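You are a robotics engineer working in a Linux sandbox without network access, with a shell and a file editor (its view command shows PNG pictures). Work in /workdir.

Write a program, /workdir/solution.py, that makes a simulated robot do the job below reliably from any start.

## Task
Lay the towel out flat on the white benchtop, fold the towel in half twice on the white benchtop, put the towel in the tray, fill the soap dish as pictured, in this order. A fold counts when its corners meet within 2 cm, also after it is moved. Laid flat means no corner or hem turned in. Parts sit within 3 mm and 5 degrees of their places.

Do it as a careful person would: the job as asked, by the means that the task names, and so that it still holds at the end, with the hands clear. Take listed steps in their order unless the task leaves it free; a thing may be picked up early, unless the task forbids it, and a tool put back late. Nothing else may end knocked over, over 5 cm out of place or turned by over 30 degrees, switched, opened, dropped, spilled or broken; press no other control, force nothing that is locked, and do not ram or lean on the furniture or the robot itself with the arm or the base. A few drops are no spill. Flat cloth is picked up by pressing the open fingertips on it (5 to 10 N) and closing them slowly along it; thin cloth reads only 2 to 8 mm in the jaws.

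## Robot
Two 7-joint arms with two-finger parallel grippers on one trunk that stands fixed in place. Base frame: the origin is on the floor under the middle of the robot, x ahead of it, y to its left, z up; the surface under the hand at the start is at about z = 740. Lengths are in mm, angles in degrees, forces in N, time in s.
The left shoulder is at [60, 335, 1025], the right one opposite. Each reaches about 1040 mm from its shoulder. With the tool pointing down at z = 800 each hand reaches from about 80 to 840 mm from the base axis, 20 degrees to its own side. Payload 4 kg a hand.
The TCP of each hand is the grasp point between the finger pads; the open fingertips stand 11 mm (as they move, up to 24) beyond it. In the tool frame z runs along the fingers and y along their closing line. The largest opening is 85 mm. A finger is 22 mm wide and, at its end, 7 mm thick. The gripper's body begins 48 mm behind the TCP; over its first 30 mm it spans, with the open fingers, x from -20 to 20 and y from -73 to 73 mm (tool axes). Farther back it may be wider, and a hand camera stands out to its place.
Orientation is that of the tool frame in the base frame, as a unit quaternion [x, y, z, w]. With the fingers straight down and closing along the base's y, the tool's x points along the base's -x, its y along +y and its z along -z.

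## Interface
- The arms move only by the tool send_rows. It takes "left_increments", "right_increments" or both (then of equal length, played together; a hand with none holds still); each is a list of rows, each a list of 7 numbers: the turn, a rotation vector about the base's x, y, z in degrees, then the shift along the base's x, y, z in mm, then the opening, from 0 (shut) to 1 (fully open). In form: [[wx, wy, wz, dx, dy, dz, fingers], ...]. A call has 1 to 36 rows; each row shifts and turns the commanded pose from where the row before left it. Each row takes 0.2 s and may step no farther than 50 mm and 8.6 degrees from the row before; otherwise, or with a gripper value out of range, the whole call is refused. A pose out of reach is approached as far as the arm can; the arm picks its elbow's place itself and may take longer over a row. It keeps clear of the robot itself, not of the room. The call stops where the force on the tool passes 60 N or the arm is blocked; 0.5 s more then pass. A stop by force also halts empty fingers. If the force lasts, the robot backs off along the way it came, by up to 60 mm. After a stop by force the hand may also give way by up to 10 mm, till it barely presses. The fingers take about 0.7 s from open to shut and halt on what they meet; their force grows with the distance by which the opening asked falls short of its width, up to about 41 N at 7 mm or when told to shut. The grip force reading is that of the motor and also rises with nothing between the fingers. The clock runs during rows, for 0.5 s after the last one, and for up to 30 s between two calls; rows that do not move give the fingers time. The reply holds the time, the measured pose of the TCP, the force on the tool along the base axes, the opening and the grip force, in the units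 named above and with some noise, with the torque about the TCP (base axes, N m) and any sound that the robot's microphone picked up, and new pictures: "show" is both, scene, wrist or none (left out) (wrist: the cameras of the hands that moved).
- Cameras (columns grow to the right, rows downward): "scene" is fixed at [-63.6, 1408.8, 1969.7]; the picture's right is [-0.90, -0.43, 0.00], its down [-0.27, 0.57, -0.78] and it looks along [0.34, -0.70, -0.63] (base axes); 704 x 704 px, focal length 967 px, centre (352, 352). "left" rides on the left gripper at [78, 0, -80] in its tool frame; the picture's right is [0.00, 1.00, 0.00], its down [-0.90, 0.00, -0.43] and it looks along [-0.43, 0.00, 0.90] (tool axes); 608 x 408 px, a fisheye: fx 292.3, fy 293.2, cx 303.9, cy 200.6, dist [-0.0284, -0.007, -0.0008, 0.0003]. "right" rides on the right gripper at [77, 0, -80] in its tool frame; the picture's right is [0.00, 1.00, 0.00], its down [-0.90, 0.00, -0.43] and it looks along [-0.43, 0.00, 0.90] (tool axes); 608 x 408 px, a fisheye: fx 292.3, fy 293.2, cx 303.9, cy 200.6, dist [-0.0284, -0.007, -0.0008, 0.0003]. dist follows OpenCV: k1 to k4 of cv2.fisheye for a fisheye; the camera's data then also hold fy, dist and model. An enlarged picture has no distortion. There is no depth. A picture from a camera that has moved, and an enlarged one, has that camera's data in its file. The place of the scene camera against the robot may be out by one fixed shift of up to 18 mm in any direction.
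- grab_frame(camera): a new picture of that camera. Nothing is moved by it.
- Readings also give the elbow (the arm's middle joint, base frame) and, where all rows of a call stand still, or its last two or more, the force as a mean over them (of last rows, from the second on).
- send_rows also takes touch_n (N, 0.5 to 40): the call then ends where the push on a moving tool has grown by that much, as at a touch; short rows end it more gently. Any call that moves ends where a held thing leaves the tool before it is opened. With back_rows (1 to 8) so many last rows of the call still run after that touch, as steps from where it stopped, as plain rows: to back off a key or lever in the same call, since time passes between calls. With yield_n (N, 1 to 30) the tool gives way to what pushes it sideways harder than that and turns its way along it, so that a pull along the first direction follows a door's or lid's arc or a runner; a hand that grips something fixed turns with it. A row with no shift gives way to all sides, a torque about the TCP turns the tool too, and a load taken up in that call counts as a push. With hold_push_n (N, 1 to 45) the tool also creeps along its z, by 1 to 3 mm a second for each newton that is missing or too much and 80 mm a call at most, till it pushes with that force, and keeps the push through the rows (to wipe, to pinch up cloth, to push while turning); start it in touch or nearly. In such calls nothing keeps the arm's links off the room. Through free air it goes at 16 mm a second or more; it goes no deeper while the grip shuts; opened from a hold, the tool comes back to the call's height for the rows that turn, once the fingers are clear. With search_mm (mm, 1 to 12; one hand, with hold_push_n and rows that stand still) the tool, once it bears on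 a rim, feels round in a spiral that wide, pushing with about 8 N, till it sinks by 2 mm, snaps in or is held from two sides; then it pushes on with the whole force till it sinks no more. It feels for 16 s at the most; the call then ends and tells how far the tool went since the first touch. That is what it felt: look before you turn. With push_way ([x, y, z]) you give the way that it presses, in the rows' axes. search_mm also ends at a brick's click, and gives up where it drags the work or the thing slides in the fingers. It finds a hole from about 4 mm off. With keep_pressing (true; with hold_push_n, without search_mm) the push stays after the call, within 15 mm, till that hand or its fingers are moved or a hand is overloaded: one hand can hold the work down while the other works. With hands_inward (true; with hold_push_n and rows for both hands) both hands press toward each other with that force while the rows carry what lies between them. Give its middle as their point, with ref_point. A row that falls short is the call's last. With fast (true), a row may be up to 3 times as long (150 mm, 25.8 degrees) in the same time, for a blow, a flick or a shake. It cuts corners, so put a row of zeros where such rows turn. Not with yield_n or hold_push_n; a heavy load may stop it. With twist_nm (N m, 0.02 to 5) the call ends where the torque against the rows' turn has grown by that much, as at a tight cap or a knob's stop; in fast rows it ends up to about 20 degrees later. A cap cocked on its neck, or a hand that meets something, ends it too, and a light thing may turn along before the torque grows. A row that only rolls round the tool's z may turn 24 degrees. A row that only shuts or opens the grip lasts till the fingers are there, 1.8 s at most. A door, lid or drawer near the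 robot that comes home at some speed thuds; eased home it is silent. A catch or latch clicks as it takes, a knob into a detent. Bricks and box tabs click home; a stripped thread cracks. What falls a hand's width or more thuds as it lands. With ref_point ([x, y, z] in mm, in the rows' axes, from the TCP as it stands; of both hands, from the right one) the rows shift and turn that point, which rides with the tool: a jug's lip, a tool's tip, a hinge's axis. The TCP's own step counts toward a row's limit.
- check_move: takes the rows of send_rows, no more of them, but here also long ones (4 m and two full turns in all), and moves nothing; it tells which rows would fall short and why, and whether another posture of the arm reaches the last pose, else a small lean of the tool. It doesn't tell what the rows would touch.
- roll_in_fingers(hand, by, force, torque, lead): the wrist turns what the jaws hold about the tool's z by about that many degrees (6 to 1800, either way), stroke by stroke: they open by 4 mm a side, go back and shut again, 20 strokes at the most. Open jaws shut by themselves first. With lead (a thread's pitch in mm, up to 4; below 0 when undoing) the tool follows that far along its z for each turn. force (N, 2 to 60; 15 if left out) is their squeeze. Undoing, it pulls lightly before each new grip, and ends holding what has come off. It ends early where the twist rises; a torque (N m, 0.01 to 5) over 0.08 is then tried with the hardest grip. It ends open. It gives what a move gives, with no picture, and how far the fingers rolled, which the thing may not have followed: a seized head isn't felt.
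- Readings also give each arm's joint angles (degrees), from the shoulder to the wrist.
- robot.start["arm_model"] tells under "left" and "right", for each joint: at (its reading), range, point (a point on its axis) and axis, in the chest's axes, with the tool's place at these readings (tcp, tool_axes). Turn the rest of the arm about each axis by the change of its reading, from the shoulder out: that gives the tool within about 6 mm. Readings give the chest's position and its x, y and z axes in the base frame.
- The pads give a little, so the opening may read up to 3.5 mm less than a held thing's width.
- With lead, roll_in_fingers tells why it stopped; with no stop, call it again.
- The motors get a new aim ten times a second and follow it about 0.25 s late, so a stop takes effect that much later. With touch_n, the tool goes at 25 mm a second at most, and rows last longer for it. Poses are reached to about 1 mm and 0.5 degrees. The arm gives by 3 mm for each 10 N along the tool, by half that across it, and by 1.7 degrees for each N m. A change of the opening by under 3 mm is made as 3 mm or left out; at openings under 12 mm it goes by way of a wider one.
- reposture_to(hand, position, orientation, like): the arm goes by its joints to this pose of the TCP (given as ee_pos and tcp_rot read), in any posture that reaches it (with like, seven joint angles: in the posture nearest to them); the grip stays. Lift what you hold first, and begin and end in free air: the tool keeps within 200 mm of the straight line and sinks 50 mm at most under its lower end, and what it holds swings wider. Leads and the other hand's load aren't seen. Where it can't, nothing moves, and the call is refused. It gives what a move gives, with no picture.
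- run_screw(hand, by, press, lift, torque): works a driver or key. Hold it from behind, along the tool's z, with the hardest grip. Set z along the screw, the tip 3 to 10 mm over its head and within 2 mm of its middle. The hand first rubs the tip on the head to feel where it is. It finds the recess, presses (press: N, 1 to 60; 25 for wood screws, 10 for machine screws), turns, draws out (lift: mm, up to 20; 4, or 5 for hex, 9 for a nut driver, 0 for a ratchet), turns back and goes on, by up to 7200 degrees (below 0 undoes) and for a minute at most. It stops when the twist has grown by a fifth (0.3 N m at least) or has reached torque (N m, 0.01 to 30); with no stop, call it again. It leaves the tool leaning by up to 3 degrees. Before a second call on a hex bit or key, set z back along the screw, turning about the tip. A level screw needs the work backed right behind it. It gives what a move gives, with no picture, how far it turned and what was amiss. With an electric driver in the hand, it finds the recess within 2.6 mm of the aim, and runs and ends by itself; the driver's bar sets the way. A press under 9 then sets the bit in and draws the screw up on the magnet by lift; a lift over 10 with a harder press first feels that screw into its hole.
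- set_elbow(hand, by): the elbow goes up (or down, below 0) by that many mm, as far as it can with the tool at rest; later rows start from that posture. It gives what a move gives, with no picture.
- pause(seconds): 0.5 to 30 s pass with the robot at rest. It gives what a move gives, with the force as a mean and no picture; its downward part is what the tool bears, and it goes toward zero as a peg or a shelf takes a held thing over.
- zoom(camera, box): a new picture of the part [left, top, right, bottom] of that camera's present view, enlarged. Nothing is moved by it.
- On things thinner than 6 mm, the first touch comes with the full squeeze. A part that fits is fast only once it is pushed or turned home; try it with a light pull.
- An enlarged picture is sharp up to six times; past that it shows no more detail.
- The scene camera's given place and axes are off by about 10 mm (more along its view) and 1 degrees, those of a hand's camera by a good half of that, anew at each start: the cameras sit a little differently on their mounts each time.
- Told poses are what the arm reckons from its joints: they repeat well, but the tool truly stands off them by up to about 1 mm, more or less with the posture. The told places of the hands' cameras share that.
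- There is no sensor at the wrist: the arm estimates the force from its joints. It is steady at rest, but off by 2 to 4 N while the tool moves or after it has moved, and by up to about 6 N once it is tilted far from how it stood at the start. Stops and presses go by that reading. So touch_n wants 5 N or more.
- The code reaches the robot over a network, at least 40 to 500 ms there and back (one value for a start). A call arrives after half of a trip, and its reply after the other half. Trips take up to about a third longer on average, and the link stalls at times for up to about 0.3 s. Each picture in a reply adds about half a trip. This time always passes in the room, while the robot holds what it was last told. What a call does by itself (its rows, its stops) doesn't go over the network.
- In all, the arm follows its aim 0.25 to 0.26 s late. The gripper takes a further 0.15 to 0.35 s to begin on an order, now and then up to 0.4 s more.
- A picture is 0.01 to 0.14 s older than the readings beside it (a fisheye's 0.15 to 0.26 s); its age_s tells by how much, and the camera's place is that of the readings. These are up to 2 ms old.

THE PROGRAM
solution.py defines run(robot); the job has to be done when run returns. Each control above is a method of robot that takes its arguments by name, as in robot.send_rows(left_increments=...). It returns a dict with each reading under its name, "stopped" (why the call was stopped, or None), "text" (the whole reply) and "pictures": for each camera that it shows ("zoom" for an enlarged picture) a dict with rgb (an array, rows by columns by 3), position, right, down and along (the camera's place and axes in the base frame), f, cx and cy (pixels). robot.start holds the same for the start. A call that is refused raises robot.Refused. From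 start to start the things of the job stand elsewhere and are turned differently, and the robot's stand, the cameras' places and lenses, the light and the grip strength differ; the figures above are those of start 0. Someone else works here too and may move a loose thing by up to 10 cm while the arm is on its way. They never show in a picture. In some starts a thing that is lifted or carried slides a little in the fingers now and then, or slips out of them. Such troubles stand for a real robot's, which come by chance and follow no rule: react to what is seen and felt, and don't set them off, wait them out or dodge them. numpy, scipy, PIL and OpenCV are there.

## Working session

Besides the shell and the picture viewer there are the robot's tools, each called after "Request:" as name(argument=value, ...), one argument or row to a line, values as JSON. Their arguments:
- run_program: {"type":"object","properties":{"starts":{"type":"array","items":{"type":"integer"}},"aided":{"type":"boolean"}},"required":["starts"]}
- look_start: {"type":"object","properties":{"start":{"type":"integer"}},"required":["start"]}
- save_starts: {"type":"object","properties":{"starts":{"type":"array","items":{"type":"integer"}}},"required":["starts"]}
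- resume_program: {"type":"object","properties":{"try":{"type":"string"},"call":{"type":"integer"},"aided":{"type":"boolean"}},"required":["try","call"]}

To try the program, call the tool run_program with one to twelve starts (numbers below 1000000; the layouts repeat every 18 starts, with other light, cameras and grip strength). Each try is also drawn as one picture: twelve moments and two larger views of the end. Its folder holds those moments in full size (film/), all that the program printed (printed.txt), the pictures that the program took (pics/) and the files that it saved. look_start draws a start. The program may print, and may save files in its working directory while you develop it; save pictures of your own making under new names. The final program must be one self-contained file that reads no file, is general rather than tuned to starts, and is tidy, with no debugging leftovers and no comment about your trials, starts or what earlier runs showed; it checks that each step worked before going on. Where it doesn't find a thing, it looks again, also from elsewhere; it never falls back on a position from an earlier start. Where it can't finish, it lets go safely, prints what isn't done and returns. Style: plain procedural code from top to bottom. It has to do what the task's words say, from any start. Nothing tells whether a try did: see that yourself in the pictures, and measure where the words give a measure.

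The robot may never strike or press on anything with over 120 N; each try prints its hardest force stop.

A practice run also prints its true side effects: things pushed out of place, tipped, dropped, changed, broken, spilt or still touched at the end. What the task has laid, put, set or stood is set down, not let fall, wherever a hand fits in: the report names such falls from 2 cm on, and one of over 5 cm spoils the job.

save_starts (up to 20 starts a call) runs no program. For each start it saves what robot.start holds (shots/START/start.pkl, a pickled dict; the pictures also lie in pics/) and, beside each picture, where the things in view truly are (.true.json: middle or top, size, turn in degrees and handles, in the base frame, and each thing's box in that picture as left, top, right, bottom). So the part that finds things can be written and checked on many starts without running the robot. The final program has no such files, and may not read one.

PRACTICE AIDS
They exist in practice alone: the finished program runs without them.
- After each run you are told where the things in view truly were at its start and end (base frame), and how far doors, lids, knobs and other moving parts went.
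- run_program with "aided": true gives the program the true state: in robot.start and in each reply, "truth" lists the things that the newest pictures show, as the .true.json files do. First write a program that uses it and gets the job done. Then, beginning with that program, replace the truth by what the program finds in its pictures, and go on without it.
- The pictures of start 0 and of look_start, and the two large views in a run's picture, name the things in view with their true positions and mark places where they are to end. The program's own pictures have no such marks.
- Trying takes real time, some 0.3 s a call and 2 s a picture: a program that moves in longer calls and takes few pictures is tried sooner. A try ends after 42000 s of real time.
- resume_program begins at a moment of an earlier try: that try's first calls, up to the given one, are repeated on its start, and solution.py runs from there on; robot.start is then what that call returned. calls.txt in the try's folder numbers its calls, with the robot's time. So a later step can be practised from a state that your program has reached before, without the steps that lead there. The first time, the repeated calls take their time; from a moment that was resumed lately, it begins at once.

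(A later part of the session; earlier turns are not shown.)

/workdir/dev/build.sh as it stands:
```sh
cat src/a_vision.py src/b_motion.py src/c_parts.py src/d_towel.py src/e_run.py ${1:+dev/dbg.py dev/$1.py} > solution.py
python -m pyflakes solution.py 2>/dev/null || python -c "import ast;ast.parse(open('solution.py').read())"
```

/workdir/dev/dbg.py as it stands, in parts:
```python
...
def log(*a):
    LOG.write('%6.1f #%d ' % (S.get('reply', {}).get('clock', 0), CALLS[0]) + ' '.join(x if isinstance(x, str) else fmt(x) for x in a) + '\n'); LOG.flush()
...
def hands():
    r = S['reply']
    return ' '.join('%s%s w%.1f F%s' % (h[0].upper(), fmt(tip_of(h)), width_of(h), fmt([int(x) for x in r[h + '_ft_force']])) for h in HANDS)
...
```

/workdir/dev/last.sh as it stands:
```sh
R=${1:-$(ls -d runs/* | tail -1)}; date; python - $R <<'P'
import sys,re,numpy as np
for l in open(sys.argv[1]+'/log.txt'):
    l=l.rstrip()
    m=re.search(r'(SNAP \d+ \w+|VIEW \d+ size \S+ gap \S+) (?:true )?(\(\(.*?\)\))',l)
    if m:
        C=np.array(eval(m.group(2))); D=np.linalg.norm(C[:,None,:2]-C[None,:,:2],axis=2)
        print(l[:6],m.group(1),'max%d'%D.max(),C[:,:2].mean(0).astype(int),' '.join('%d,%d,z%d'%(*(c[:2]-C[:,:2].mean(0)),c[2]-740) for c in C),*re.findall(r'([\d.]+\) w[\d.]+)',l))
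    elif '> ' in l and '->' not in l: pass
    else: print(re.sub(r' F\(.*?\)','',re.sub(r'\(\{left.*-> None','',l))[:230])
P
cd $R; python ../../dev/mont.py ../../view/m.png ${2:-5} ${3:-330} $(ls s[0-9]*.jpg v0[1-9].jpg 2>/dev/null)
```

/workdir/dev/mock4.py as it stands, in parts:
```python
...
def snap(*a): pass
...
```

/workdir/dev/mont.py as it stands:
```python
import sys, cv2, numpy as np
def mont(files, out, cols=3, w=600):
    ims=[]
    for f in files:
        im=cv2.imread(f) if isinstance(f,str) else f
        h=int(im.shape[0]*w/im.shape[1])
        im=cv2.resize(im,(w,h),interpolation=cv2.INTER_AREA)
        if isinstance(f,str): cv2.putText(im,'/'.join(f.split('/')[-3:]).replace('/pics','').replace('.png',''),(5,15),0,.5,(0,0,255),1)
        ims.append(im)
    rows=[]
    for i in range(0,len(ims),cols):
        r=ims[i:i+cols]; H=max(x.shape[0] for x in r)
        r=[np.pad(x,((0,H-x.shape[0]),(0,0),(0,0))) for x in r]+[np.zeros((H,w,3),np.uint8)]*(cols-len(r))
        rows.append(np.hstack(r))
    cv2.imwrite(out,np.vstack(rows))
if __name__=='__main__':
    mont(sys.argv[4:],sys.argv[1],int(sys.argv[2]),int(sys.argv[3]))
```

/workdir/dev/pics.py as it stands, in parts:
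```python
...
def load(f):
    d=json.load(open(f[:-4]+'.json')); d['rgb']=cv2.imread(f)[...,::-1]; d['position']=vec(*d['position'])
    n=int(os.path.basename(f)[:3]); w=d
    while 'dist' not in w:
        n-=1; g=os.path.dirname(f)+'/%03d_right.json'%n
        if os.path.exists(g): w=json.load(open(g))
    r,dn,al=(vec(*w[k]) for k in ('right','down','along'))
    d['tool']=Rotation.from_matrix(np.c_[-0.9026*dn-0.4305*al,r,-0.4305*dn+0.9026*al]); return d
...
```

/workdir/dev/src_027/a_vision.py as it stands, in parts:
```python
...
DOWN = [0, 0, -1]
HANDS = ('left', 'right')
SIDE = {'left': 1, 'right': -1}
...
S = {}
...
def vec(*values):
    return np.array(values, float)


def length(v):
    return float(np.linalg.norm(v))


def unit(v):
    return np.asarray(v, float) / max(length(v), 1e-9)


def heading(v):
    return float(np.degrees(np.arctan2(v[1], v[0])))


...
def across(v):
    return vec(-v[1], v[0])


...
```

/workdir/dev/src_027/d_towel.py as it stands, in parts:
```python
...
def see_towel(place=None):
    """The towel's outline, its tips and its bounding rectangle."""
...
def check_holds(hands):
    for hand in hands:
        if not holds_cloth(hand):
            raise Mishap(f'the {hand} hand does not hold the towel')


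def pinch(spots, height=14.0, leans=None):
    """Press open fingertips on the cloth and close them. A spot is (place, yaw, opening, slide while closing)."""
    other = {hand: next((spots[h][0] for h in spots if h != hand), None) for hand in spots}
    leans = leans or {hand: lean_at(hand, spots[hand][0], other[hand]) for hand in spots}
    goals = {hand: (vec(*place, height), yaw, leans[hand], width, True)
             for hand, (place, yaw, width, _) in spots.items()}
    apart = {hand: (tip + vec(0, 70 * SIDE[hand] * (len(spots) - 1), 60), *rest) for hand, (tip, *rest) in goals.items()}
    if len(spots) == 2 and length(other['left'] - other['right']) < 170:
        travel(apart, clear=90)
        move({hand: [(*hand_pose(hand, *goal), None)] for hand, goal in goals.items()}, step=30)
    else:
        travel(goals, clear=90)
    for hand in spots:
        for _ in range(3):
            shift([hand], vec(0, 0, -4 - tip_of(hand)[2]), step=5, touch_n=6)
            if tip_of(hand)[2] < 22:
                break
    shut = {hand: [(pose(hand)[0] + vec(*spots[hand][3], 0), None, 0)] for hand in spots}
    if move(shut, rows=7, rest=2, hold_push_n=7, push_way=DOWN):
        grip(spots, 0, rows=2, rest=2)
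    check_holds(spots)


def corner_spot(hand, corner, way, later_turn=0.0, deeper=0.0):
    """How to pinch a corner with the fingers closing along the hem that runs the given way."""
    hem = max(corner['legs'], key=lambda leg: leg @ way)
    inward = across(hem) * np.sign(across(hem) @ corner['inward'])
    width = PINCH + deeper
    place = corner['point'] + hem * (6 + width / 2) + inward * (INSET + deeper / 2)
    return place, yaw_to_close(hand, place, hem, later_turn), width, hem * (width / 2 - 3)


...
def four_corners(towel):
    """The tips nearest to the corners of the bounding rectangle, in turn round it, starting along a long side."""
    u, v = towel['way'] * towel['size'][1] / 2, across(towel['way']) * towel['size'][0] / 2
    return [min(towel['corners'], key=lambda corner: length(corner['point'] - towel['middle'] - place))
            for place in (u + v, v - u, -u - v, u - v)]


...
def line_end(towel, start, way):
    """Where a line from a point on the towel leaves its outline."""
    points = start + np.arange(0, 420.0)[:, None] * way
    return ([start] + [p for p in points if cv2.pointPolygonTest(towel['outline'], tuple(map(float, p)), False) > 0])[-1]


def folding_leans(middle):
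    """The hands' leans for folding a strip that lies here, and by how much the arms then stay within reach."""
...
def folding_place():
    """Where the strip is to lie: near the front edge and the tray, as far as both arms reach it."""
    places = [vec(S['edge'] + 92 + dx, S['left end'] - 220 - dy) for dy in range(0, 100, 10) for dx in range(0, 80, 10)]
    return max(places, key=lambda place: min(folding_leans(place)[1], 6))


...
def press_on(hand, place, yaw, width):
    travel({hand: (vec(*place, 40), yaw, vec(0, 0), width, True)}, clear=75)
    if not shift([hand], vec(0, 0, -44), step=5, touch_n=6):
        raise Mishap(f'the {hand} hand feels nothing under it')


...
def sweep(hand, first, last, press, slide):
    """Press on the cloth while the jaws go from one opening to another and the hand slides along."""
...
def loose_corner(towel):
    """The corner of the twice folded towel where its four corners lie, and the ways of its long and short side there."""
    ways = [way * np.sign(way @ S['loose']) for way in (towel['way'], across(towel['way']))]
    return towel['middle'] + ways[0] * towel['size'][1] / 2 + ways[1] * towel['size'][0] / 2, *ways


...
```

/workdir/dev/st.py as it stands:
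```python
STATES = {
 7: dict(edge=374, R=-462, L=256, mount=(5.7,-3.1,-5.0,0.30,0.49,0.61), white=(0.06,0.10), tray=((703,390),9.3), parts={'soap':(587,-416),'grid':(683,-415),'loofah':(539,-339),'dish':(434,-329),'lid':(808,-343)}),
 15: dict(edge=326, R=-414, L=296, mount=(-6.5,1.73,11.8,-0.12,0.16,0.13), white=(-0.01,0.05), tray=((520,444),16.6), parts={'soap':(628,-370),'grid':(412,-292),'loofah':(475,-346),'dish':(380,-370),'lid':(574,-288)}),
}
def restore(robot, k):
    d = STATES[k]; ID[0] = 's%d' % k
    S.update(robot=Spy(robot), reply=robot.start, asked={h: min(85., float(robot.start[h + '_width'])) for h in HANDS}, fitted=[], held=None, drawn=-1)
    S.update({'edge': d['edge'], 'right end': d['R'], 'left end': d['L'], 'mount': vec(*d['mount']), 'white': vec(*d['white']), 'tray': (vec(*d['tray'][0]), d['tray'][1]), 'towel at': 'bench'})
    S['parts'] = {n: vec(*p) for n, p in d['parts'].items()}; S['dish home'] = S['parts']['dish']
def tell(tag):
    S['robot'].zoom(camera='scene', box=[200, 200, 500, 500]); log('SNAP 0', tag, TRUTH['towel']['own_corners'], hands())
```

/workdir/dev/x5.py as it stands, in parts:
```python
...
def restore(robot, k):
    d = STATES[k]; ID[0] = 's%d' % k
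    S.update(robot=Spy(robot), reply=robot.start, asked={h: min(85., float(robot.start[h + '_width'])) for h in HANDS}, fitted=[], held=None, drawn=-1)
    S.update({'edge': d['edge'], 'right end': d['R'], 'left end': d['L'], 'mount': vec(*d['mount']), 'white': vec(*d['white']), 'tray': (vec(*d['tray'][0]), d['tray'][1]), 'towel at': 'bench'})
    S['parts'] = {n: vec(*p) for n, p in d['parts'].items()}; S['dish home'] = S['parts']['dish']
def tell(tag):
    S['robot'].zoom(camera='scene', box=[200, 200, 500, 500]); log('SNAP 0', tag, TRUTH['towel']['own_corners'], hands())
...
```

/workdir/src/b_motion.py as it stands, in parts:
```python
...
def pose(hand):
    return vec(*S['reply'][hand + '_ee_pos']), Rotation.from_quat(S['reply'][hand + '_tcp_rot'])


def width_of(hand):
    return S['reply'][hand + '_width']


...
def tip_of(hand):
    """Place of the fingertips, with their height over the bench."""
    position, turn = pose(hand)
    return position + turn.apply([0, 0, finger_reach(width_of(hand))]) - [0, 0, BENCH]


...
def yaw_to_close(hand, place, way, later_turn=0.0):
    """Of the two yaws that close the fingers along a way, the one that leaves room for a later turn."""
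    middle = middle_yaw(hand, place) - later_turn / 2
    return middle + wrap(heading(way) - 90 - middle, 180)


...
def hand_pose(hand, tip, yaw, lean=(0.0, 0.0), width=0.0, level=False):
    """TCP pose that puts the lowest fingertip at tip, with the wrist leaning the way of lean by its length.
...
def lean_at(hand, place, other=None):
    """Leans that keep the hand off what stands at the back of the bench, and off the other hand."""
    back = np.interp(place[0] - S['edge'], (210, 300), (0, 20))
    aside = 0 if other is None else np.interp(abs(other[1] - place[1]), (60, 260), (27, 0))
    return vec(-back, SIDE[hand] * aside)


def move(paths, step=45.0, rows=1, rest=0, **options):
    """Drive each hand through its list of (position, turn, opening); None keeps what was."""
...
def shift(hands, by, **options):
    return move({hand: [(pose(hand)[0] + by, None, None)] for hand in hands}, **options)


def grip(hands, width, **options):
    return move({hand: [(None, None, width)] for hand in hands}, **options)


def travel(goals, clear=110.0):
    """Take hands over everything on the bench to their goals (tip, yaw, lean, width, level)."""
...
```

View /workdir/view/m.png

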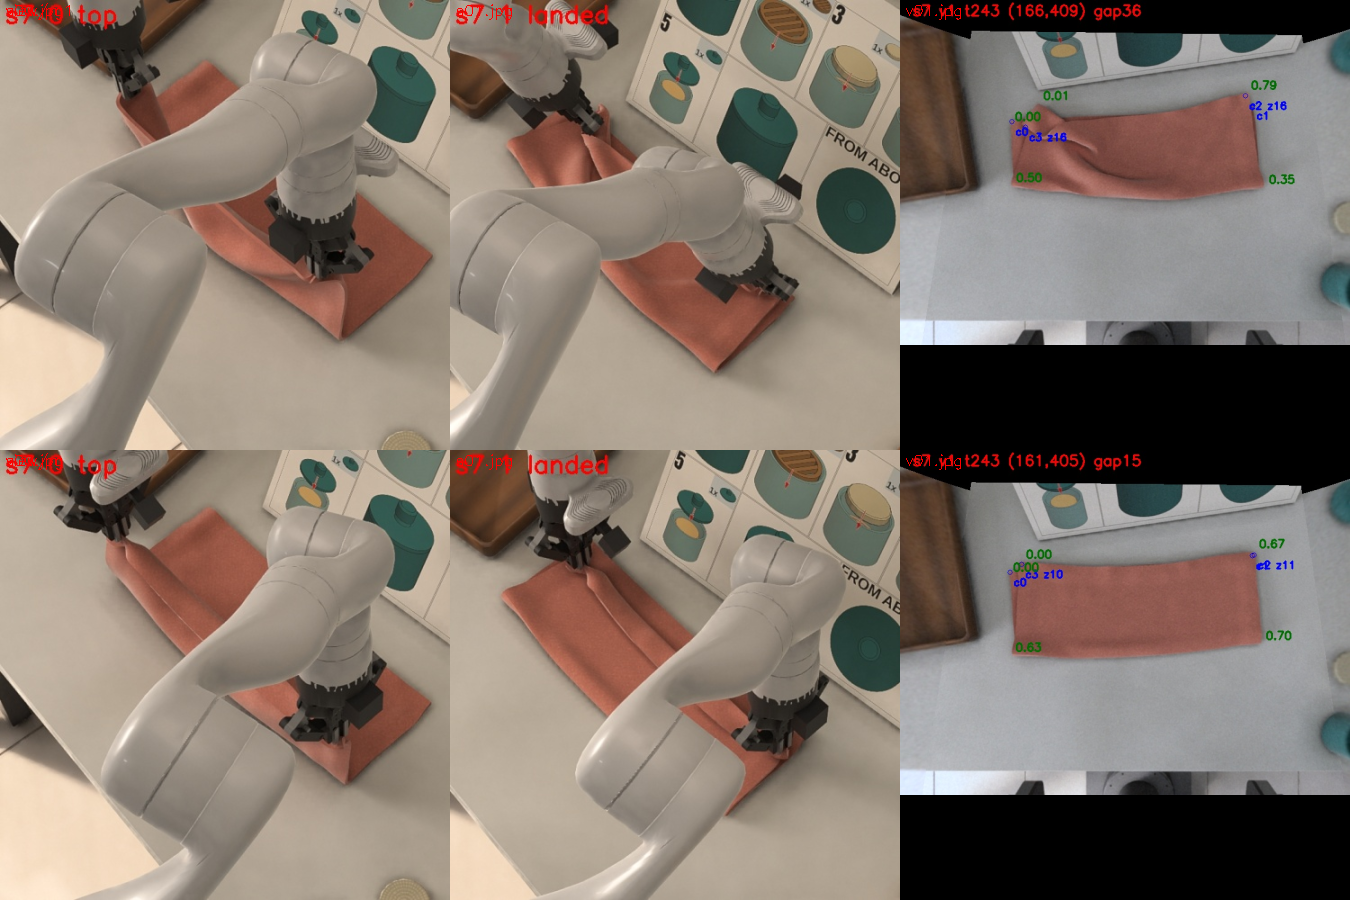

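```bash
cd /workdir; cat > dev/x5b.py <<'P'
def ends(towel):
    cs = sorted(four_corners(towel), key=lambda c: c['point'][0])
    near, far = ({h: max(pair, key=lambda c: SIDE[h] * c['point'][1])['point'] for h in HANDS} for pair in (cs[:2], cs[2:]))
    return near, far
def turn_over(starts, goals, way, leans, yaws, width, tilt=0):
    pinch({h: (starts[h] + way * (4 + width / 2), yaws[h], width, way * (width / 2 - 4)) for h in HANDS}, 20, leans)
    starts = {h: tip_of(h)[:2] for h in HANDS}
    top = 0.45 * length(goals['left'] - starts['left']) + 10
    def st(*pts): return {h: [(*hand_pose(h, vec(*(starts[h] + (goals[h] - starts[h]) * s), z), yaws[h], leans[h] + way * tilt * s, level=not tilt), None) for s, z in pts] for h in HANDS}
    move(st((.04, 40), (.25, .8 * top), (.5, top)), 25); check_holds(HANDS)
    move(st((.75, .7 * top), (.95, 38), (1, 18)), 20); snap('landed', 110)
    grip(HANDS, width - 2, rows=5, rest=1)
    move({h: [(pose(h)[0] - pose(h)[1].apply([0, 0, 60]), None, None)] for h in HANDS}, 12)
    move({h: [(pose(h)[0] + vec(-40, 40 * SIDE[h], 50), None, None)] for h in HANDS})
def fold1(towel, short=45, shear=7, slack=0):
    near, far = ends(towel)
    hem = unit(near['left'] - near['right']); fhem = unit(far['left'] - far['right']); way = -across(fhem)
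    span = length(near['left'] - near['right']) - 36 - slack
    starts = {h: near[h] - SIDE[h] * hem * 18 for h in HANDS}
    goals = {h: (far['left'] + far['right']) / 2 + fhem * (SIDE[h] * span / 2 - shear) - way * short for h in HANDS}
    turn_over(starts, goals, way, {h: vec(0, 0) for h in HANDS}, {h: yaw_to_close(h, starts[h], way) for h in HANDS}, 36)
def slide2(towel):
    way = towel['way'] * np.sign(towel['way'][1])
    places = {h: towel['middle'] + SIDE[h] * way * 140 for h in HANDS}
    goals = {h: folding_place() + (0, SIDE[h] * 140) for h in HANDS}
    yaws = {h: yaw_to_close(h, places[h], way) for h in HANDS}
    travel({h: (vec(*places[h], 25), yaws[h], lean_at(h, places[h]), 70, True) for h in HANDS}, clear=75)
    for h in HANDS: shift([h], vec(0, 0, -29), step=5, touch_n=6)
    spin = Rotation.from_euler('z', 90 - heading(way), degrees=True)
    move({h: [(pose(h)[0] + vec(*(goals[h] - places[h]), 0), spin * pose(h)[1], None)] for h in HANDS}, step=12, hold_push_n=5, push_way=DOWN)
    shift(HANDS, vec(0, 0, 80), step=20)
def fold2(towel, short=(40, 34), aside=2, tilt=10):
    way = -towel['way'] * np.sign(towel['way'][1])
    outward = {h: -SIDE[h] * across(way) for h in HANDS}
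    def end(h, s): return line_end(towel, line_end(towel, towel['middle'] + s * way * 165, outward[h]) - outward[h] * 22, s * way)
    leans = folding_leans(towel['middle'])[0]
    starts = {h: end(h, -1) + way * 4 * (h == 'right') for h in HANDS}
    goals = {h: end(h, 1) + across(way) * aside - way * short[h == 'right'] for h in HANDS}
    turn_over(starts, goals, way, {h: across(way) * leans[h] for h in HANDS}, {h: 270 + heading(way) for h in HANDS}, 42, tilt)
    S['loose'] = unit(way + across(way))
def run(robot):
    restore(robot, 7)
    try:
        t = see_towel(); fold1(t)
        t = see_towel(); slide2(t)
        t = see_towel(); fold2(t)
        t = see_towel()
    except Exception as e:
        log(repr(e), hands(), S['reply']['left_joint angles'], S['reply']['right_joint angles']); print(repr(e))
P
cat dev/st.py dev/x5b.py > dev/x5.py; sh dev/build.sh x5; python - <<'P'
import json,numpy as np
for k in range(18):
    T={}
    for f in ('scene','left','right'): T.update({t['name']:t for t in json.load(open(f'/workdir/shots/{k}/pics/000_{f}.true.json'))['things']})
    e=T['white benchtop']['top'][0]-375; l=T.get('soap leaflet')
    print(k,e,l and {a:b for a,b in l.items() if a not in('name','box')})
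P
```

```text
0 375.0 None
1 425.0 None
2 325.0 {'centre': [928.0, -286.0, 873.0], 'size': [420.0, 193.0, 265.0], 'yaw': -92.0, 'tilt': 0, 'foot_top_z': [740.0, 1005.0]}
3 375.0 None
4 275.0 {'centre': [764.0, -229.0, 873.0], 'size': [420.0, 193.0, 265.0], 'yaw': -107.0, 'tilt': 0, 'foot_top_z': [740.0, 1005.0]}
5 225.0 {'centre': [785.0, -239.0, 873.0], 'size': [420.0, 193.0, 265.0], 'yaw': -83.0, 'tilt': 0, 'foot_top_z': [740.0, 1005.0]}
6 375.0 None
7 375.0 None
8 375.0 None
9 375.0 None
10 325.0 None
11 325.0 None
12 325.0 None
13 325.0 None
14 275.0 {'centre': [776.0, -176.0, 873.0], 'size': [420.0, 193.0, 265.0], 'yaw': -104.0, 'tilt': 0, 'foot_top_z': [740.0, 1005.0]}
15 325.0 None
16 225.0 {'centre': [762.0, -140.0, 873.0], 'size': [420.0, 193.0, 265.0], 'yaw': -75.0, 'tilt': 0, 'foot_top_z': [740.0, 1005.0]}
17 325.0 None
```

Request:
resume_program(
  try="027_start7",
  call=101,
  aided=true,
)

```text
start 7: the program ran to its end; ended at 303 s after 42 calls; force stops 0; side effects: none; picture: runs/032_start7/film.png
truly, at the start (base frame, mm): towel middle [538.0, 117.0, 762.0], its own corners [[626.0, 158.0, 743.0], [564.0, 17.0, 743.0], [577.0, 29.0, 763.0], [507.0, 236.0, 743.0]], 28% lying open; white benchtop top [750.0, 60.0, 740.0], turned -90.0 degrees; wash tray top [700.0, 394.0, 746.0], turned -80.0 degrees; soap dish middle [433.0, -331.0, 765.0], turned -60.0 degrees; drain grid middle [525.0, -172.0, 746.0], turned 33.0 degrees; loofah pad middle [432.0, -90.0, 745.0], turned -179.0 degrees; round soap middle [586.0, -292.0, 748.0], turned -96.0 degrees; dish lid middle [808.0, -345.0, 754.0], turned 30.0 degrees; turmeric carton middle [500.0, -615.0, 749.0], turned -82.0 degrees; peel carton middle [600.0, -610.0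, 749.0], turned -100.0 degrees; rosewater carton middle [690.0, -615.0, 749.0], turned -86.0 degrees
truly, at the end (base frame, mm): towel middle [499.0, -88.0, 753.0], its own corners [[495.0, -56.0, 764.0], [576.0, -177.0, 743.0], [573.0, -187.0, 751.0], [575.0, -184.0, 765.0]], 26% lying open; white benchtop top [750.0, 60.0, 740.0], turned -90.0 degrees; wash tray top [700.0, 394.0, 746.0], turned -80.0 degrees; soap dish middle [433.0, -331.0, 765.0], turned -60.0 degrees; drain grid middle [684.0, -420.0, 746.0], turned 33.0 degrees; loofah pad middle [539.0, -340.0, 745.0], turned -179.0 degrees; round soap middle [586.0, -420.0, 748.0], turned -97.0 degrees; dish lid middle [808.0, -345.0, 754.0], turned 30.0 degrees
```

```bash
cd /workdir; sh dev/last.sh "" 3 450
```

```text
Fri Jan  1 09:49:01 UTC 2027
 215.5 VIEW 0 size (304,398) gap 0.94 max486 [565   3] 131,203,z3 155,-182,z4 -126,-209,z3 -159,187,z4
 226.6 #6 pinch  L(443,176,3.2) w4.1 R(473,-184,3.1) w5.7
 231.1 SNAP 0 landed max404 [684   8] 11,200,z3 39,-187,z5 -8,-203,z17 -42,191,z13 18.1) w4.1 18.1) w5.7
 244.3 VIEW 1 size (158,407) gap 0.92 max400 [711  10] -15,200,z3 12,-189,z4 10,-199,z11 -6,188,z10
 265.6 VIEW 2 size (153,405) gap 0.95 max402 [569  16] -7,201,z3 3,-190,z4 1,-200,z11 1,189,z10
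 277.5 #28 pinch  L(445,174,10.1) w7.3 R(550,174,5.0) w6.5
 284.1 SNAP 1 landed max153 [ 554 -142] -58,88,z24 20,-35,z4 18,-45,z11 19,-8,z24 25.3) w7.3 19.3) w4.1
 302.8 VIEW 3 size (154,211) gap 0.94 max152 [ 554 -151] -59,95,z24 21,-26,z3 18,-36,z11 20,-33,z25
```

View /workdir/view/m.png

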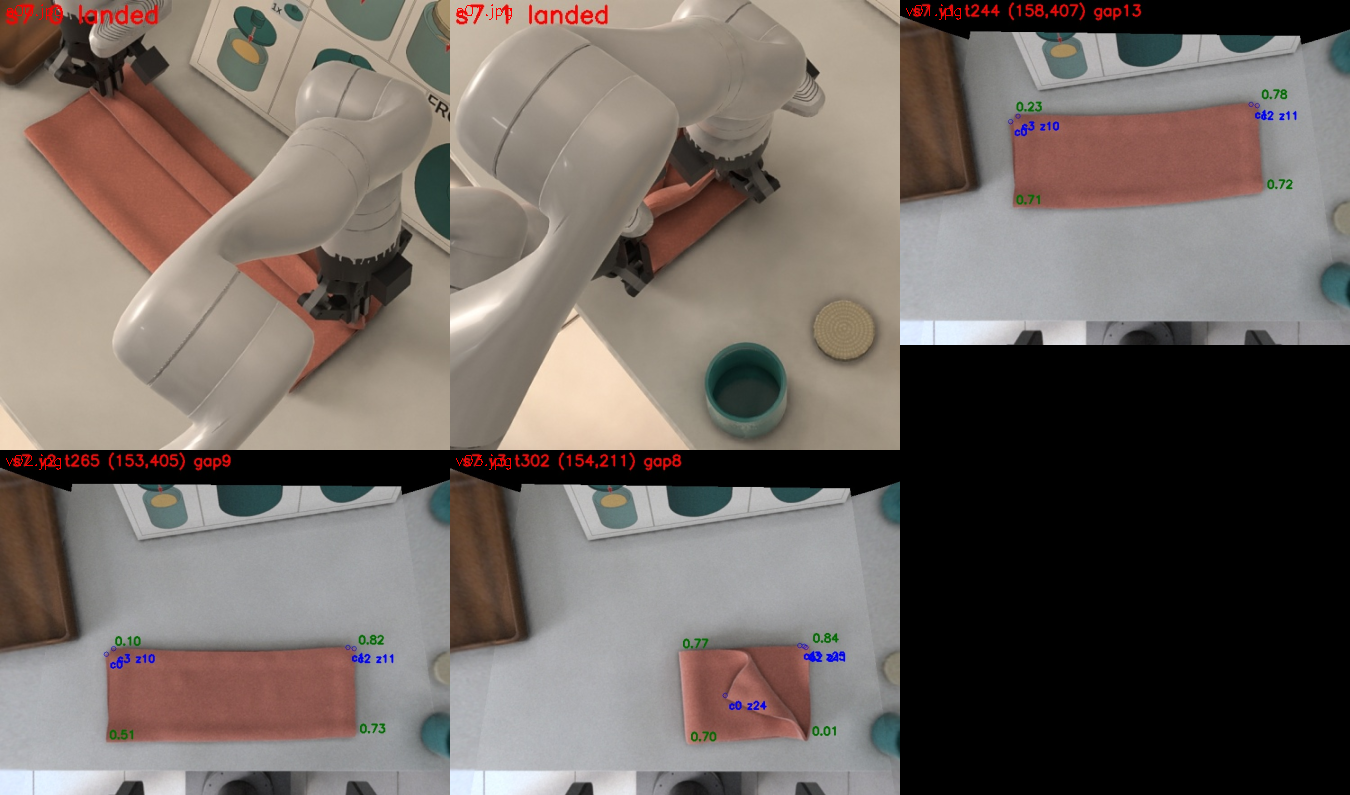

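```bash
cd /workdir; awk '$2>262 && $2<270' runs/032_start7/calls.txt | tr '\n' ';'; python - <<'P'
s=open('dev/x5b.py').read()
s=s.replace("way * 4 * (h == 'right')","way * (14 if h == 'right' else 4)").replace("short=(40, 34)","short=(44, 46)")
s=s[:s.index('def run(')]+'''def trial(t, kind, press):
    corner, lengthwise, crosswise = loose_corner(t)
    way = unit(lengthwise + crosswise) if kind == 'diag' else lengthwise if kind == 'long' else crosswise
    place = corner - way * 80 if kind == 'diag' else corner - way * 66 - (crosswise if kind == 'long' else lengthwise) * 34
    press_on('right', place, yaw_to_close('right', place, way), 85)
    sweep('right', 85, 0, press, vec(0, 0)); snap('%s%d' % (kind, press), 50)
    sweep('right', 16, 85, 5, way * 0)
    shift(['right'], vec(0, 0, 70), step=20); tell('free')
def run(robot):
    restore(robot, 7)
    try:
        t = see_towel(); fold2(t)
        t = see_towel()
        for kind, press in (('diag', 8), ('diag', 15), ('long', 8), ('long', 15)): trial(t, kind, press)
        see_towel()
    except Exception as e:
        log(repr(e), hands(), S['reply']['left_joint angles'], S['reply']['right_joint angles']); print(repr(e))
'''
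open('dev/x5b.py','w').write(s)
P
cat dev/st.py dev/x5b.py > dev/x5.py; sh dev/build.sh x5
```

```text
125 263.2 s send_rows;126 265.6 s send_rows;127 265.7 s grab_frame;128 266.0 s zoom;
```

Request:
resume_program(
  try="032_start7",
  call=128,
  aided=true,
)

```text
start 7: the program ran to its end; ended at 368 s after 50 calls; force stops 0; side effects: none; picture: runs/033_start7/film.png
truly, at the start (base frame, mm): towel middle [538.0, 117.0, 762.0], its own corners [[626.0, 158.0, 743.0], [564.0, 17.0, 743.0], [577.0, 29.0, 763.0], [507.0, 236.0, 743.0]], 28% lying open; white benchtop top [750.0, 60.0, 740.0], turned -90.0 degrees; wash tray top [700.0, 394.0, 746.0], turned -80.0 degrees; soap dish middle [433.0, -331.0, 765.0], turned -60.0 degrees; drain grid middle [525.0, -172.0, 746.0], turned 33.0 degrees; loofah pad middle [432.0, -90.0, 745.0], turned -179.0 degrees; round soap middle [586.0, -292.0, 748.0], turned -96.0 degrees; dish lid middle [808.0, -345.0, 754.0], turned 30.0 degrees; turmeric carton middle [500.0, -615.0, 749.0], turned -82.0 degrees; peel carton middle [600.0, -610.0, 749.0], turned -100.0 degrees; rosewater carton middle [690.0, -615.0, 749.0], turned -86.0 degrees
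truly, at the end (base frame, mm): towel middle [512.0, -91.0, 754.0], its own corners [[539.0, -25.0, 783.0], [580.0, -187.0, 743.0], [578.0, -196.0, 749.0], [583.0, -203.0, 757.0]], 26% lying open; white benchtop top [750.0, 60.0, 740.0], turned -90.0 degrees; wash tray top [700.0, 394.0, 746.0], turned -80.0 degrees; soap dish middle [433.0, -331.0, 765.0], turned -60.0 degrees; drain grid middle [684.0, -420.0, 746.0], turned 33.0 degrees; loofah pad middle [539.0, -340.0, 745.0], turned -179.0 degrees; round soap middle [586.0, -420.0, 748.0], turned -97.0 degrees; dish lid middle [808.0, -345.0, 754.0], turned 30.0 degrees
```

```bash
cd /workdir; sh dev/last.sh "" 4 400; grep -o 'SNAP [0-9] [dl][a-z0-9]*.*R(.*F([^)]*)' $(ls -d runs/* | tail -1)/log.txt | sed 's/((.*))//'
```

```text
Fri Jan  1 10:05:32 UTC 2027
 267.9 VIEW 0 size (152,405) gap 0.95 max402 [569  16] -7,201,z3 3,-190,z4 1,-200,z11 1,189,z10
 280.8 #7 pinch  L(445,171,10.0) w8.1 R(549,164,5.7) w4.3
 287.1 SNAP 0 landed max183 [ 555 -126] -54,108,z42 19,-52,z4 16,-61,z12 19,5,z20 25.4) w3.5 19.8) w4.1
 301.3 VIEW 1 size (152,220) gap 0.93 max193 [ 555 -142] -52,130,z41 18,-35,z3 15,-44,z9 19,-49,z13
 311.3 SNAP 1 diag8 max139 [ 538 -130] -17,98,z42 8,-25,z2 5,-33,z4 2,-39,z13 339) w85.3 9.1) w13.2
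 317.4 SNAP 0 free max185 [ 559 -146] -41,126,z42 14,-34,z3 11,-43,z9 15,-49,z14 339) w85.3 77.2) w85.3
 326.7 SNAP 2 diag15 max132 [ 542 -132] -6,94,z41 4,-24,z2 1,-32,z4 1,-38,z14 340) w85.3 9.6) w15.1
 332.9 SNAP 0 free max174 [ 564 -150] -34,120,z42 11,-32,z3 9,-40,z9 14,-46,z14 339) w85.3 77.5) w85.3
 342.4 SNAP 3 long8 max126 [ 568 -132] -25,87,z43 9,-22,z2 7,-30,z9 7,-34,z19 340) w85.3 8.9) w11.6
 348.5 SNAP 0 free max182 [ 567 -153] -33,126,z43 11,-33,z3 9,-42,z9 13,-50,z16 339) w85.3 75.6) w84.8
 357.8 SNAP 4 long15 max129 [ 573 -132] -25,88,z43 9,-21,z2 7,-30,z9 9,-37,z16 340) w85.3 7.7) w14.3
 364.8 SNAP 0 free max183 [ 570 -152] -31,127,z43 10,-34,z3 8,-43,z9 13,-50,z17 339) w85.3 76.0) w85.3
 367.5 VIEW 2 size (150,217) gap 0.93 max183 [ 570 -152] -31,127,z43 10,-34,z3 8,-43,z9 13,-50,z17
SNAP 0 landed  0.26 L(452,-141,25.4) w3.5 F(0,1,5) R(552,-139,19.8) w4.1 F(1,2,0)
SNAP 1 diag8  0.20 L(329,581,339) w85.3 F(3,0,0) R(521,-143,9.1) w13.2 F(-1,3,6)
SNAP 2 diag15  0.20 L(329,581,340) w85.3 F(3,0,0) R(521,-141,9.6) w15.1 F(-3,4,15)
SNAP 3 long8  0.22 L(329,581,340) w85.3 F(2,0,0) R(544,-131,8.9) w11.6 F(0,3,9)
SNAP 4 long15  0.21 L(329,581,340) w85.3 F(2,0,0) R(546,-131,7.7) w14.3 F(-1,1,15)
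```

View /workdir/view/m.png

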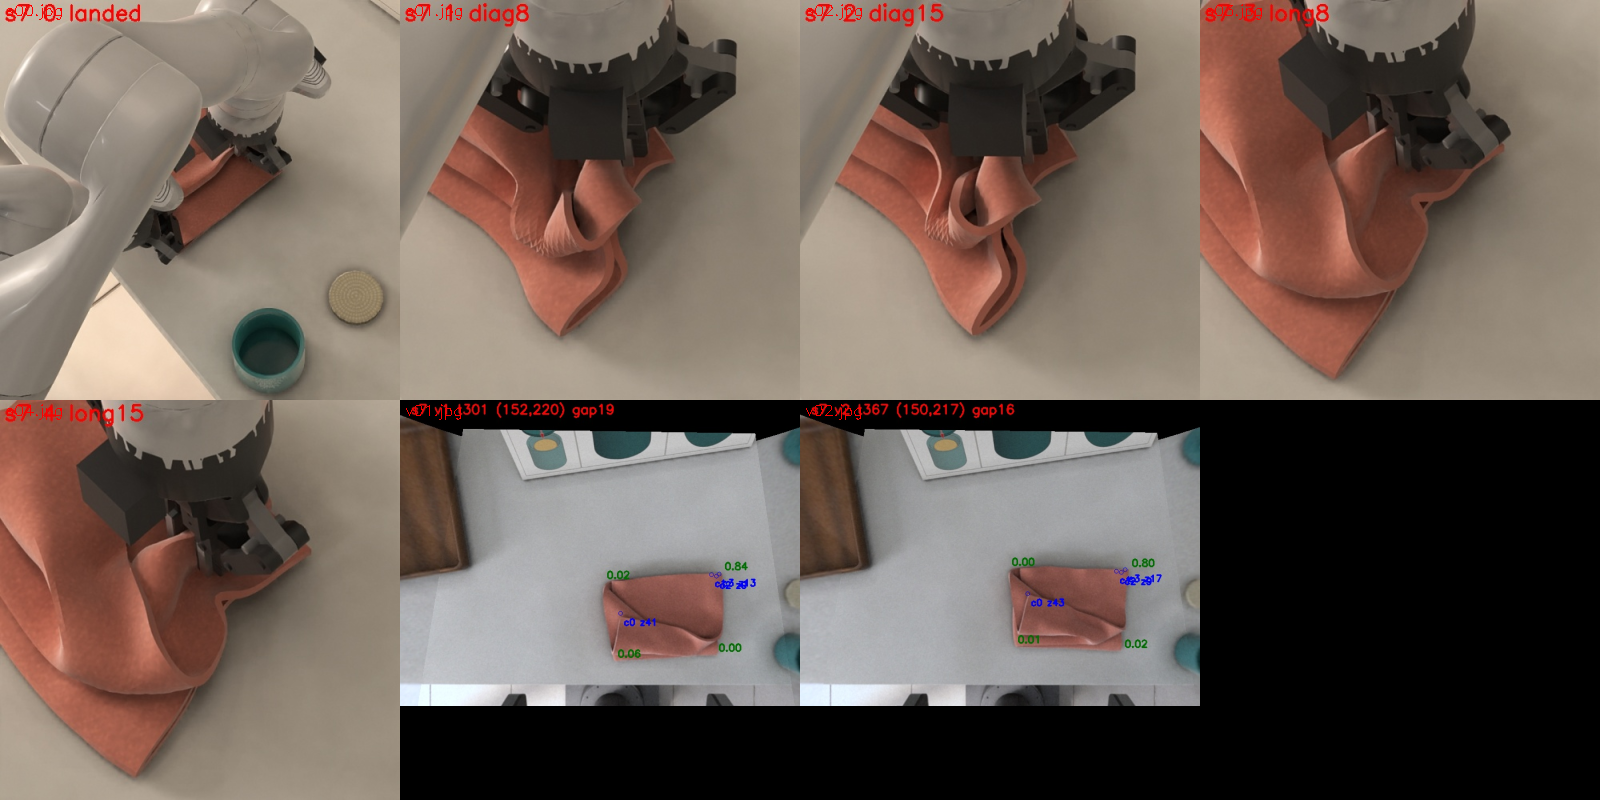

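```bash
cd /workdir; cat > dev/x6b.py <<'P'
def trial(inset, width, tilt, press, mode='outer'):
    C = np.array(TRUTH['towel']['own_corners']); T1 = C[0][:2] + (2, 2); way = vec(0, -1)
    place = vec(T1[0] - 17, T1[1]) + way * (inset + width / 2)
    slide = way * (width / 2 - 4) * (1 if mode == 'outer' else -1 if mode == 'inner' else 0)
    lean = vec(-15, 0) - way * tilt
    travel({'right': (vec(*place, 22), 180, lean, width, False)}, clear=45)
    shift(['right'], vec(0, 0, -26), step=5, touch_n=6)
    p = pose('right')[0]
    if move({'right': [(p + vec(*slide, 0), None, 0)]}, rows=7, rest=2, hold_push_n=press, push_way=DOWN): grip(['right'], 0, rows=2, rest=2)
    w0 = width_of('right'); z0 = tip_of('right')[2]
    shift(['right'], vec(0, -12, 45), step=20); snap('i%d w%d t%d p%d %s' % (inset, width, tilt, press, mode), 35)
    C = np.array(TRUTH['towel']['own_corners']); log('RESULT', inset, width, tilt, press, mode, 'w', w0, width_of('right'), 'z', z0, 'T1', C[0] - tip_of('right') - (0, 0, 740), 'T2', C[3] - tip_of('right') - (0, 0, 740))
    shift(['right'], vec(0, 12, -41), step=20)
    move({'right': [(pose('right')[0] - vec(*slide, 0), None, width)]}, rows=5, rest=1)
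    shift(['right'], vec(0, 0, 40), step=20); tell('free')
def run(robot):
    restore(robot, 7)
    try:
        t = see_towel()
        for v in ((3, 42, 3, 8), (3, 42, 0, 13), (-3, 42, 5, 8), (3, 54, 3, 12), (16, 42, 0, 13), (16, 56, 0, 12), (-3, 42, 5, 8, 'inner'), (3, 42, 3, 12, 'both'), (3, 42, 6, 12)): trial(*v)
    except Exception as e:
        log(repr(e), hands(), S['reply']['left_joint angles'], S['reply']['right_joint angles']); print(repr(e))
P
cat dev/st.py dev/x6b.py > dev/x6.py; sh dev/build.sh x6
```

```text
(no output)
```

Request:
resume_program(
  try="032_start7",
  call=128,
  aided=true,
)

```text
start 7: the program ran to its end; ended at 387 s after 85 calls; force stops 0; side effects: none; picture: runs/034_start7/film.png
truly, at the start (base frame, mm): towel middle [538.0, 117.0, 762.0], its own corners [[626.0, 158.0, 743.0], [564.0, 17.0, 743.0], [577.0, 29.0, 763.0], [507.0, 236.0, 743.0]], 28% lying open; white benchtop top [750.0, 60.0, 740.0], turned -90.0 degrees; wash tray top [700.0, 394.0, 746.0], turned -80.0 degrees; soap dish middle [433.0, -331.0, 765.0], turned -60.0 degrees; drain grid middle [525.0, -172.0, 746.0], turned 33.0 degrees; loofah pad middle [432.0, -90.0, 745.0], turned -179.0 degrees; round soap middle [586.0, -292.0, 748.0], turned -96.0 degrees; dish lid middle [808.0, -345.0, 754.0], turned 30.0 degrees; turmeric carton middle [500.0, -615.0, 749.0], turned -82.0 degrees; peel carton middle [600.0, -610.0, 749.0], turned -100.0 degrees; rosewater carton middle [690.0, -615.0, 749.0], turned -86.0 degrees
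truly, at the end (base frame, mm): towel middle [521.0, 32.0, 746.0], its own corners [[615.0, 209.0, 743.0], [579.0, -160.0, 743.0], [577.0, -167.0, 751.0], [613.0, 201.0, 754.0]], 51% lying open; white benchtop top [750.0, 60.0, 740.0], turned -90.0 degrees; wash tray top [700.0, 394.0, 746.0], turned -80.0 degrees; soap dish middle [433.0, -331.0, 765.0], turned -60.0 degrees; drain grid middle [684.0, -420.0, 746.0], turned 33.0 degrees; loofah pad middle [539.0, -340.0, 745.0], turned -179.0 degrees; round soap middle [586.0, -420.0, 748.0], turned -97.0 degrees; dish lid middle [808.0, -345.0, 754.0], turned 30.0 degrees; tray middle [700.0, 394.0, 754.0], turned -80.0 degrees; soap leaflet middle [873.0, -28.0, 873.0], turned -82.0 degrees
```

```bash
cd /workdir; sh dev/last.sh "" 5 340 | grep -v 'SNAP [0-9] i'
```

```text
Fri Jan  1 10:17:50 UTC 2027
 267.9 VIEW 0 size (153,405) gap 0.95 max402 [569  16] -7,201,z3 3,-190,z4 1,-200,z11 1,189,z10
 278.5 #7 RESULT 3 42 3 8 outer w 6.5 5.9 z 5.7 T1 (15.0,2.36,-3.6) T2 (19.0,-3.6,32.4)
 283.1 SNAP 0 free max391 [572  18] -3,194,z3 1,-188,z4 0,-197,z11 2,191,z16 341) w85.3 42.8) w42.4
 290.9 #16 RESULT 3 42 0 13 outer w 8.9 7.6 z 6.8 T1 (14.4,3.1,-5.9) T2 (19.4,2.06,4.1)
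 295.5 SNAP 0 free max384 [575  15] 1,189,z3 -1,-185,z4 -4,-194,z11 4,189,z11 341) w85.3 40.4) w42.4
 303.6 #25 RESULT -3 42 5 8 outer w 9.2 7.6 z 5.7 T1 (13.8,2.58,0.97) T2 (12.8,7.6,21.0)
 308.0 SNAP 0 free max385 [576  15] 2,191,z3 -2,-185,z4 -5,-194,z11 6,188,z15 341) w85.3 43.3) w41.6
 316.5 #34 RESULT 3 54 3 12 outer w 11.1 10.0 z 6.1 T1 (15.5,9.3,-11.1) T2 (19.5,5.3,1.88)
 320.9 SNAP 0 free max384 [579  14] 4,190,z3 -5,-184,z4 -8,-193,z11 9,187,z12 341) w85.3 42.0) w54.3
 329.3 #43 RESULT 16 42 0 13 outer w 7.3 6.8 z 6.9 T1 (17.5,6.1,-17.2) T2 (20.5,12.1,-4.2)
 333.8 SNAP 0 free max379 [582  12] 9,186,z3 -8,-182,z4 -11,-191,z11 9,187,z9 341) w85.3 39.2) w42.1
 341.8 #52 RESULT 16 56 0 12 outer w 8.4 8.1 z 7.8 T1 (18.7,6.3,-19.3) T2 (14.7,15.3,-9.3)
 346.2 SNAP 0 free max380 [585  10] 15,188,z3 -12,-182,z4 -16,-191,z11 14,185,z10 341) w85.3 45.6) w55.9
 354.0 #61 RESULT -3 42 5 8 inner w 10.8 10.0 z 6.4 T1 (13.6,5.1,-3.0) T2 (10.6,6.1,18.0)
 358.4 SNAP 0 free max367 [593  17] 15,180,z3 -14,-177,z3 -16,-184,z11 14,181,z11 341) w85.3 45.5) w42.9
 368.0 #70 RESULT 3 42 3 12 both w 8.4 8.1 z 7.7 T1 (11.4,7.5,-20.3) T2 (8.4,13.5,-11.3)
 374.8 SNAP 0 free max375 [595  21] 17,185,z3 -16,-181,z3 -18,-188,z11 16,184,z10 341) w85.3 40.9) w42.1
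 382.6 #79 RESULT 3 42 6 12 outer w 7.3 7.3 z 7.4 T1 (14.9,10.0,-16.5) T2 (11.9,3.0,-1.47)
 387.1 SNAP 0 free max377 [596  20] 19,188,z3 -17,-180,z3 -19,-187,z11 17,180,z14 341) w85.3 41.5) w41.6
```

View /workdir/view/m.png

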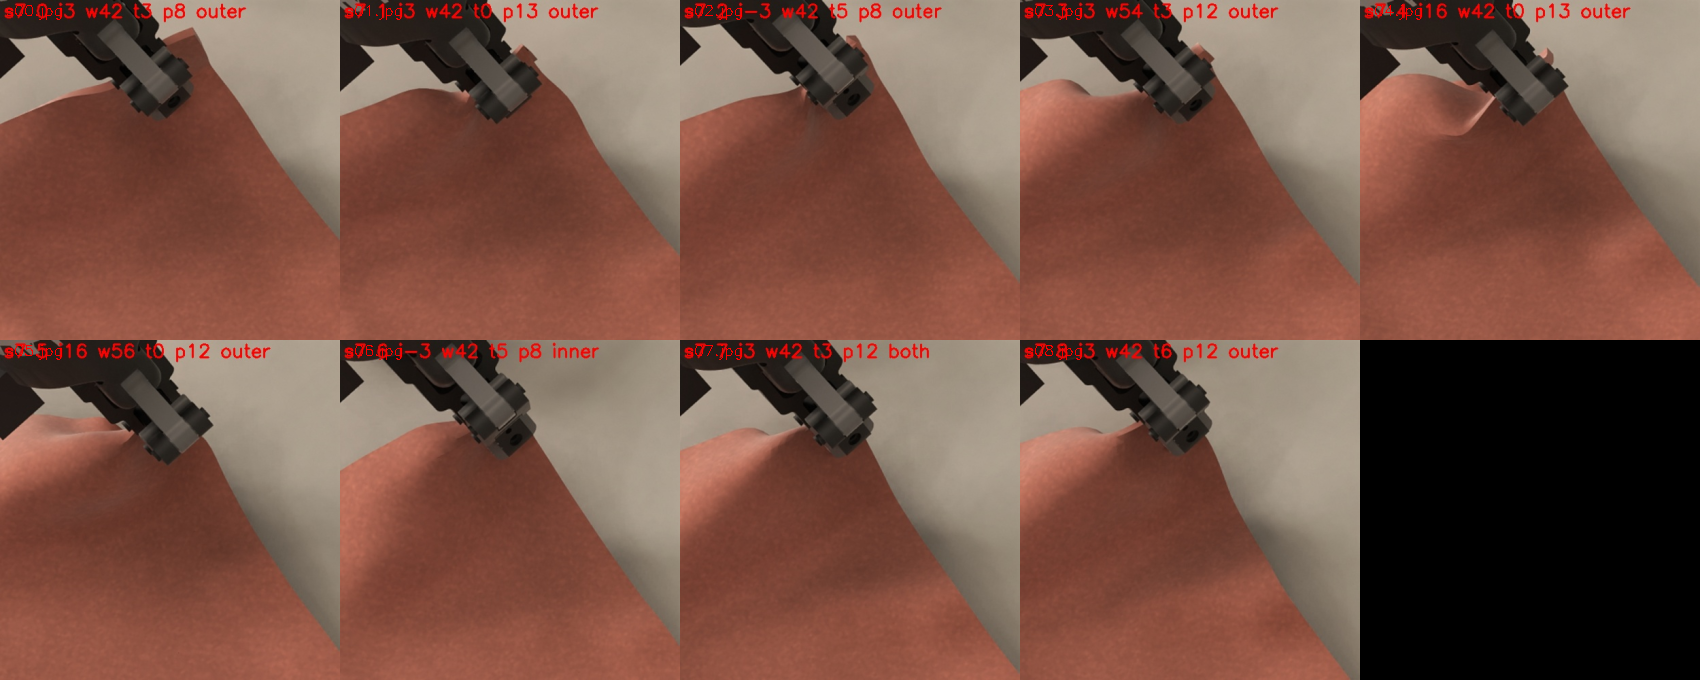

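```bash
cd /workdir; python - <<'P'
s=open('src/d_towel.py').read()
old=s[s.index("def pinch(spots"):s.index("def corner_spot")]
new='''def pinch(spots, height=14.0, leans=None, press=8):
    """Press open fingertips on the cloth and close them. A spot is (place, yaw, opening, slide while closing)."""
    other = {hand: next((spots[h][0] for h in spots if h != hand), None) for hand in spots}
    level = leans is None
    leans = leans or {hand: lean_at(hand, spots[hand][0], other[hand]) for hand in spots}
    goals = {hand: (vec(*place, height), yaw, leans[hand], width, level)
             for hand, (place, yaw, width, _) in spots.items()}
    apart = {hand: (tip + vec(0, 70 * SIDE[hand] * (len(spots) - 1), 60), *rest) for hand, (tip, *rest) in goals.items()}
    if len(spots) == 2 and length(other['left'] - other['right']) < 170:
        travel(apart, clear=90)
        move({hand: [(*hand_pose(hand, *goal), None)] for hand, goal in goals.items()}, step=30)
    else:
        travel(goals, clear=90)
    for hand in spots:
        for _ in range(3):
            shift([hand], vec(0, 0, -4 - tip_of(hand)[2]), step=5, touch_n=6)
            if tip_of(hand)[2] < 22:
                break
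    shut = {hand: [(pose(hand)[0] + vec(*spots[hand][3], 0), None, 0)] for hand in spots}
    if move(shut, rows=7, rest=2, hold_push_n=press, push_way=DOWN):
        grip(spots, 0, rows=2, rest=2)
    check_holds(spots)


'''
s=s.replace(old,new); open('src/d_towel.py','w').write(s)
s=open('dev/x5b.py').read()
s=s.replace("def turn_over(starts, goals, way, leans, yaws, width, tilt=0):","def turn_over(starts, goals, way, leans, yaws, width, tilt=0, first=None):")
s=s.replace("for h in HANDS}, 20, leans)","for h in HANDS}, 20, first, 12)")
s=s.replace(" + way * (14 if h == 'right' else 4)","").replace("short=(44, 46)","short=(48, 54)")
s=s.replace("for h in HANDS}, 42, tilt)","for h in HANDS}, 44, tilt, {h: across(way) * leans[h] - way * 3 * (h == 'right') for h in HANDS})")
s=s.replace("""; snap('%s%d' % (kind, press), 50)
""","""; log('closed', hands())
    shift(['right'], vec(*-way * 12, 45), step=15); snap('%s%d' % (kind, press), 50); shift(['right'], vec(*way * 12, -40), step=15); shift(['right'], vec(0, 0, -8), step=4, touch_n=6)
""").replace("(('diag', 8), ('diag', 15), ('long', 8), ('long', 15))","(('diag', 16), ('long', 16), ('diag', 8), ('cross', 16))")
open('dev/x5b.py','w').write(s)
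P
cat dev/st.py dev/x5b.py > dev/x5.py; sh dev/build.sh x5
```

```text
(no output)
```

Request:
resume_program(
  try="032_start7",
  call=128,
  aided=true,
)

```text
start 7: the program ran to its end; ended at 394 s after 62 calls; force stops 0; side effects: none; picture: runs/035_start7/film.png
truly, at the start (base frame, mm): towel middle [538.0, 117.0, 762.0], its own corners [[626.0, 158.0, 743.0], [564.0, 17.0, 743.0], [577.0, 29.0, 763.0], [507.0, 236.0, 743.0]], 28% lying open; white benchtop top [750.0, 60.0, 740.0], turned -90.0 degrees; wash tray top [700.0, 394.0, 746.0], turned -80.0 degrees; soap dish middle [433.0, -331.0, 765.0], turned -60.0 degrees; drain grid middle [525.0, -172.0, 746.0], turned 33.0 degrees; loofah pad middle [432.0, -90.0, 745.0], turned -179.0 degrees; round soap middle [586.0, -292.0, 748.0], turned -96.0 degrees; dish lid middle [808.0, -345.0, 754.0], turned 30.0 degrees; turmeric carton middle [500.0, -615.0, 749.0], turned -82.0 degrees; peel carton middle [600.0, -610.0, 749.0], turned -100.0 degrees; rosewater carton middle [690.0, -615.0, 749.0], turned -86.0 degrees
truly, at the end (base frame, mm): towel middle [511.0, -96.0, 753.0], its own corners [[588.0, -166.0, 761.0], [581.0, -182.0, 744.0], [575.0, -187.0, 749.0], [585.0, -177.0, 756.0]], 25% lying open; white benchtop top [750.0, 60.0, 740.0], turned -90.0 degrees; wash tray top [700.0, 394.0, 746.0], turned -80.0 degrees; soap dish middle [433.0, -331.0, 765.0], turned -60.0 degrees; drain grid middle [684.0, -420.0, 746.0], turned 33.0 degrees; loofah pad middle [539.0, -340.0, 745.0], turned -179.0 degrees; round soap middle [586.0, -420.0, 748.0], turned -97.0 degrees; dish lid middle [808.0, -345.0, 754.0], turned 30.0 degrees; soap leaflet middle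 [873.0, -28.0, 873.0], turned -82.0 degrees
```

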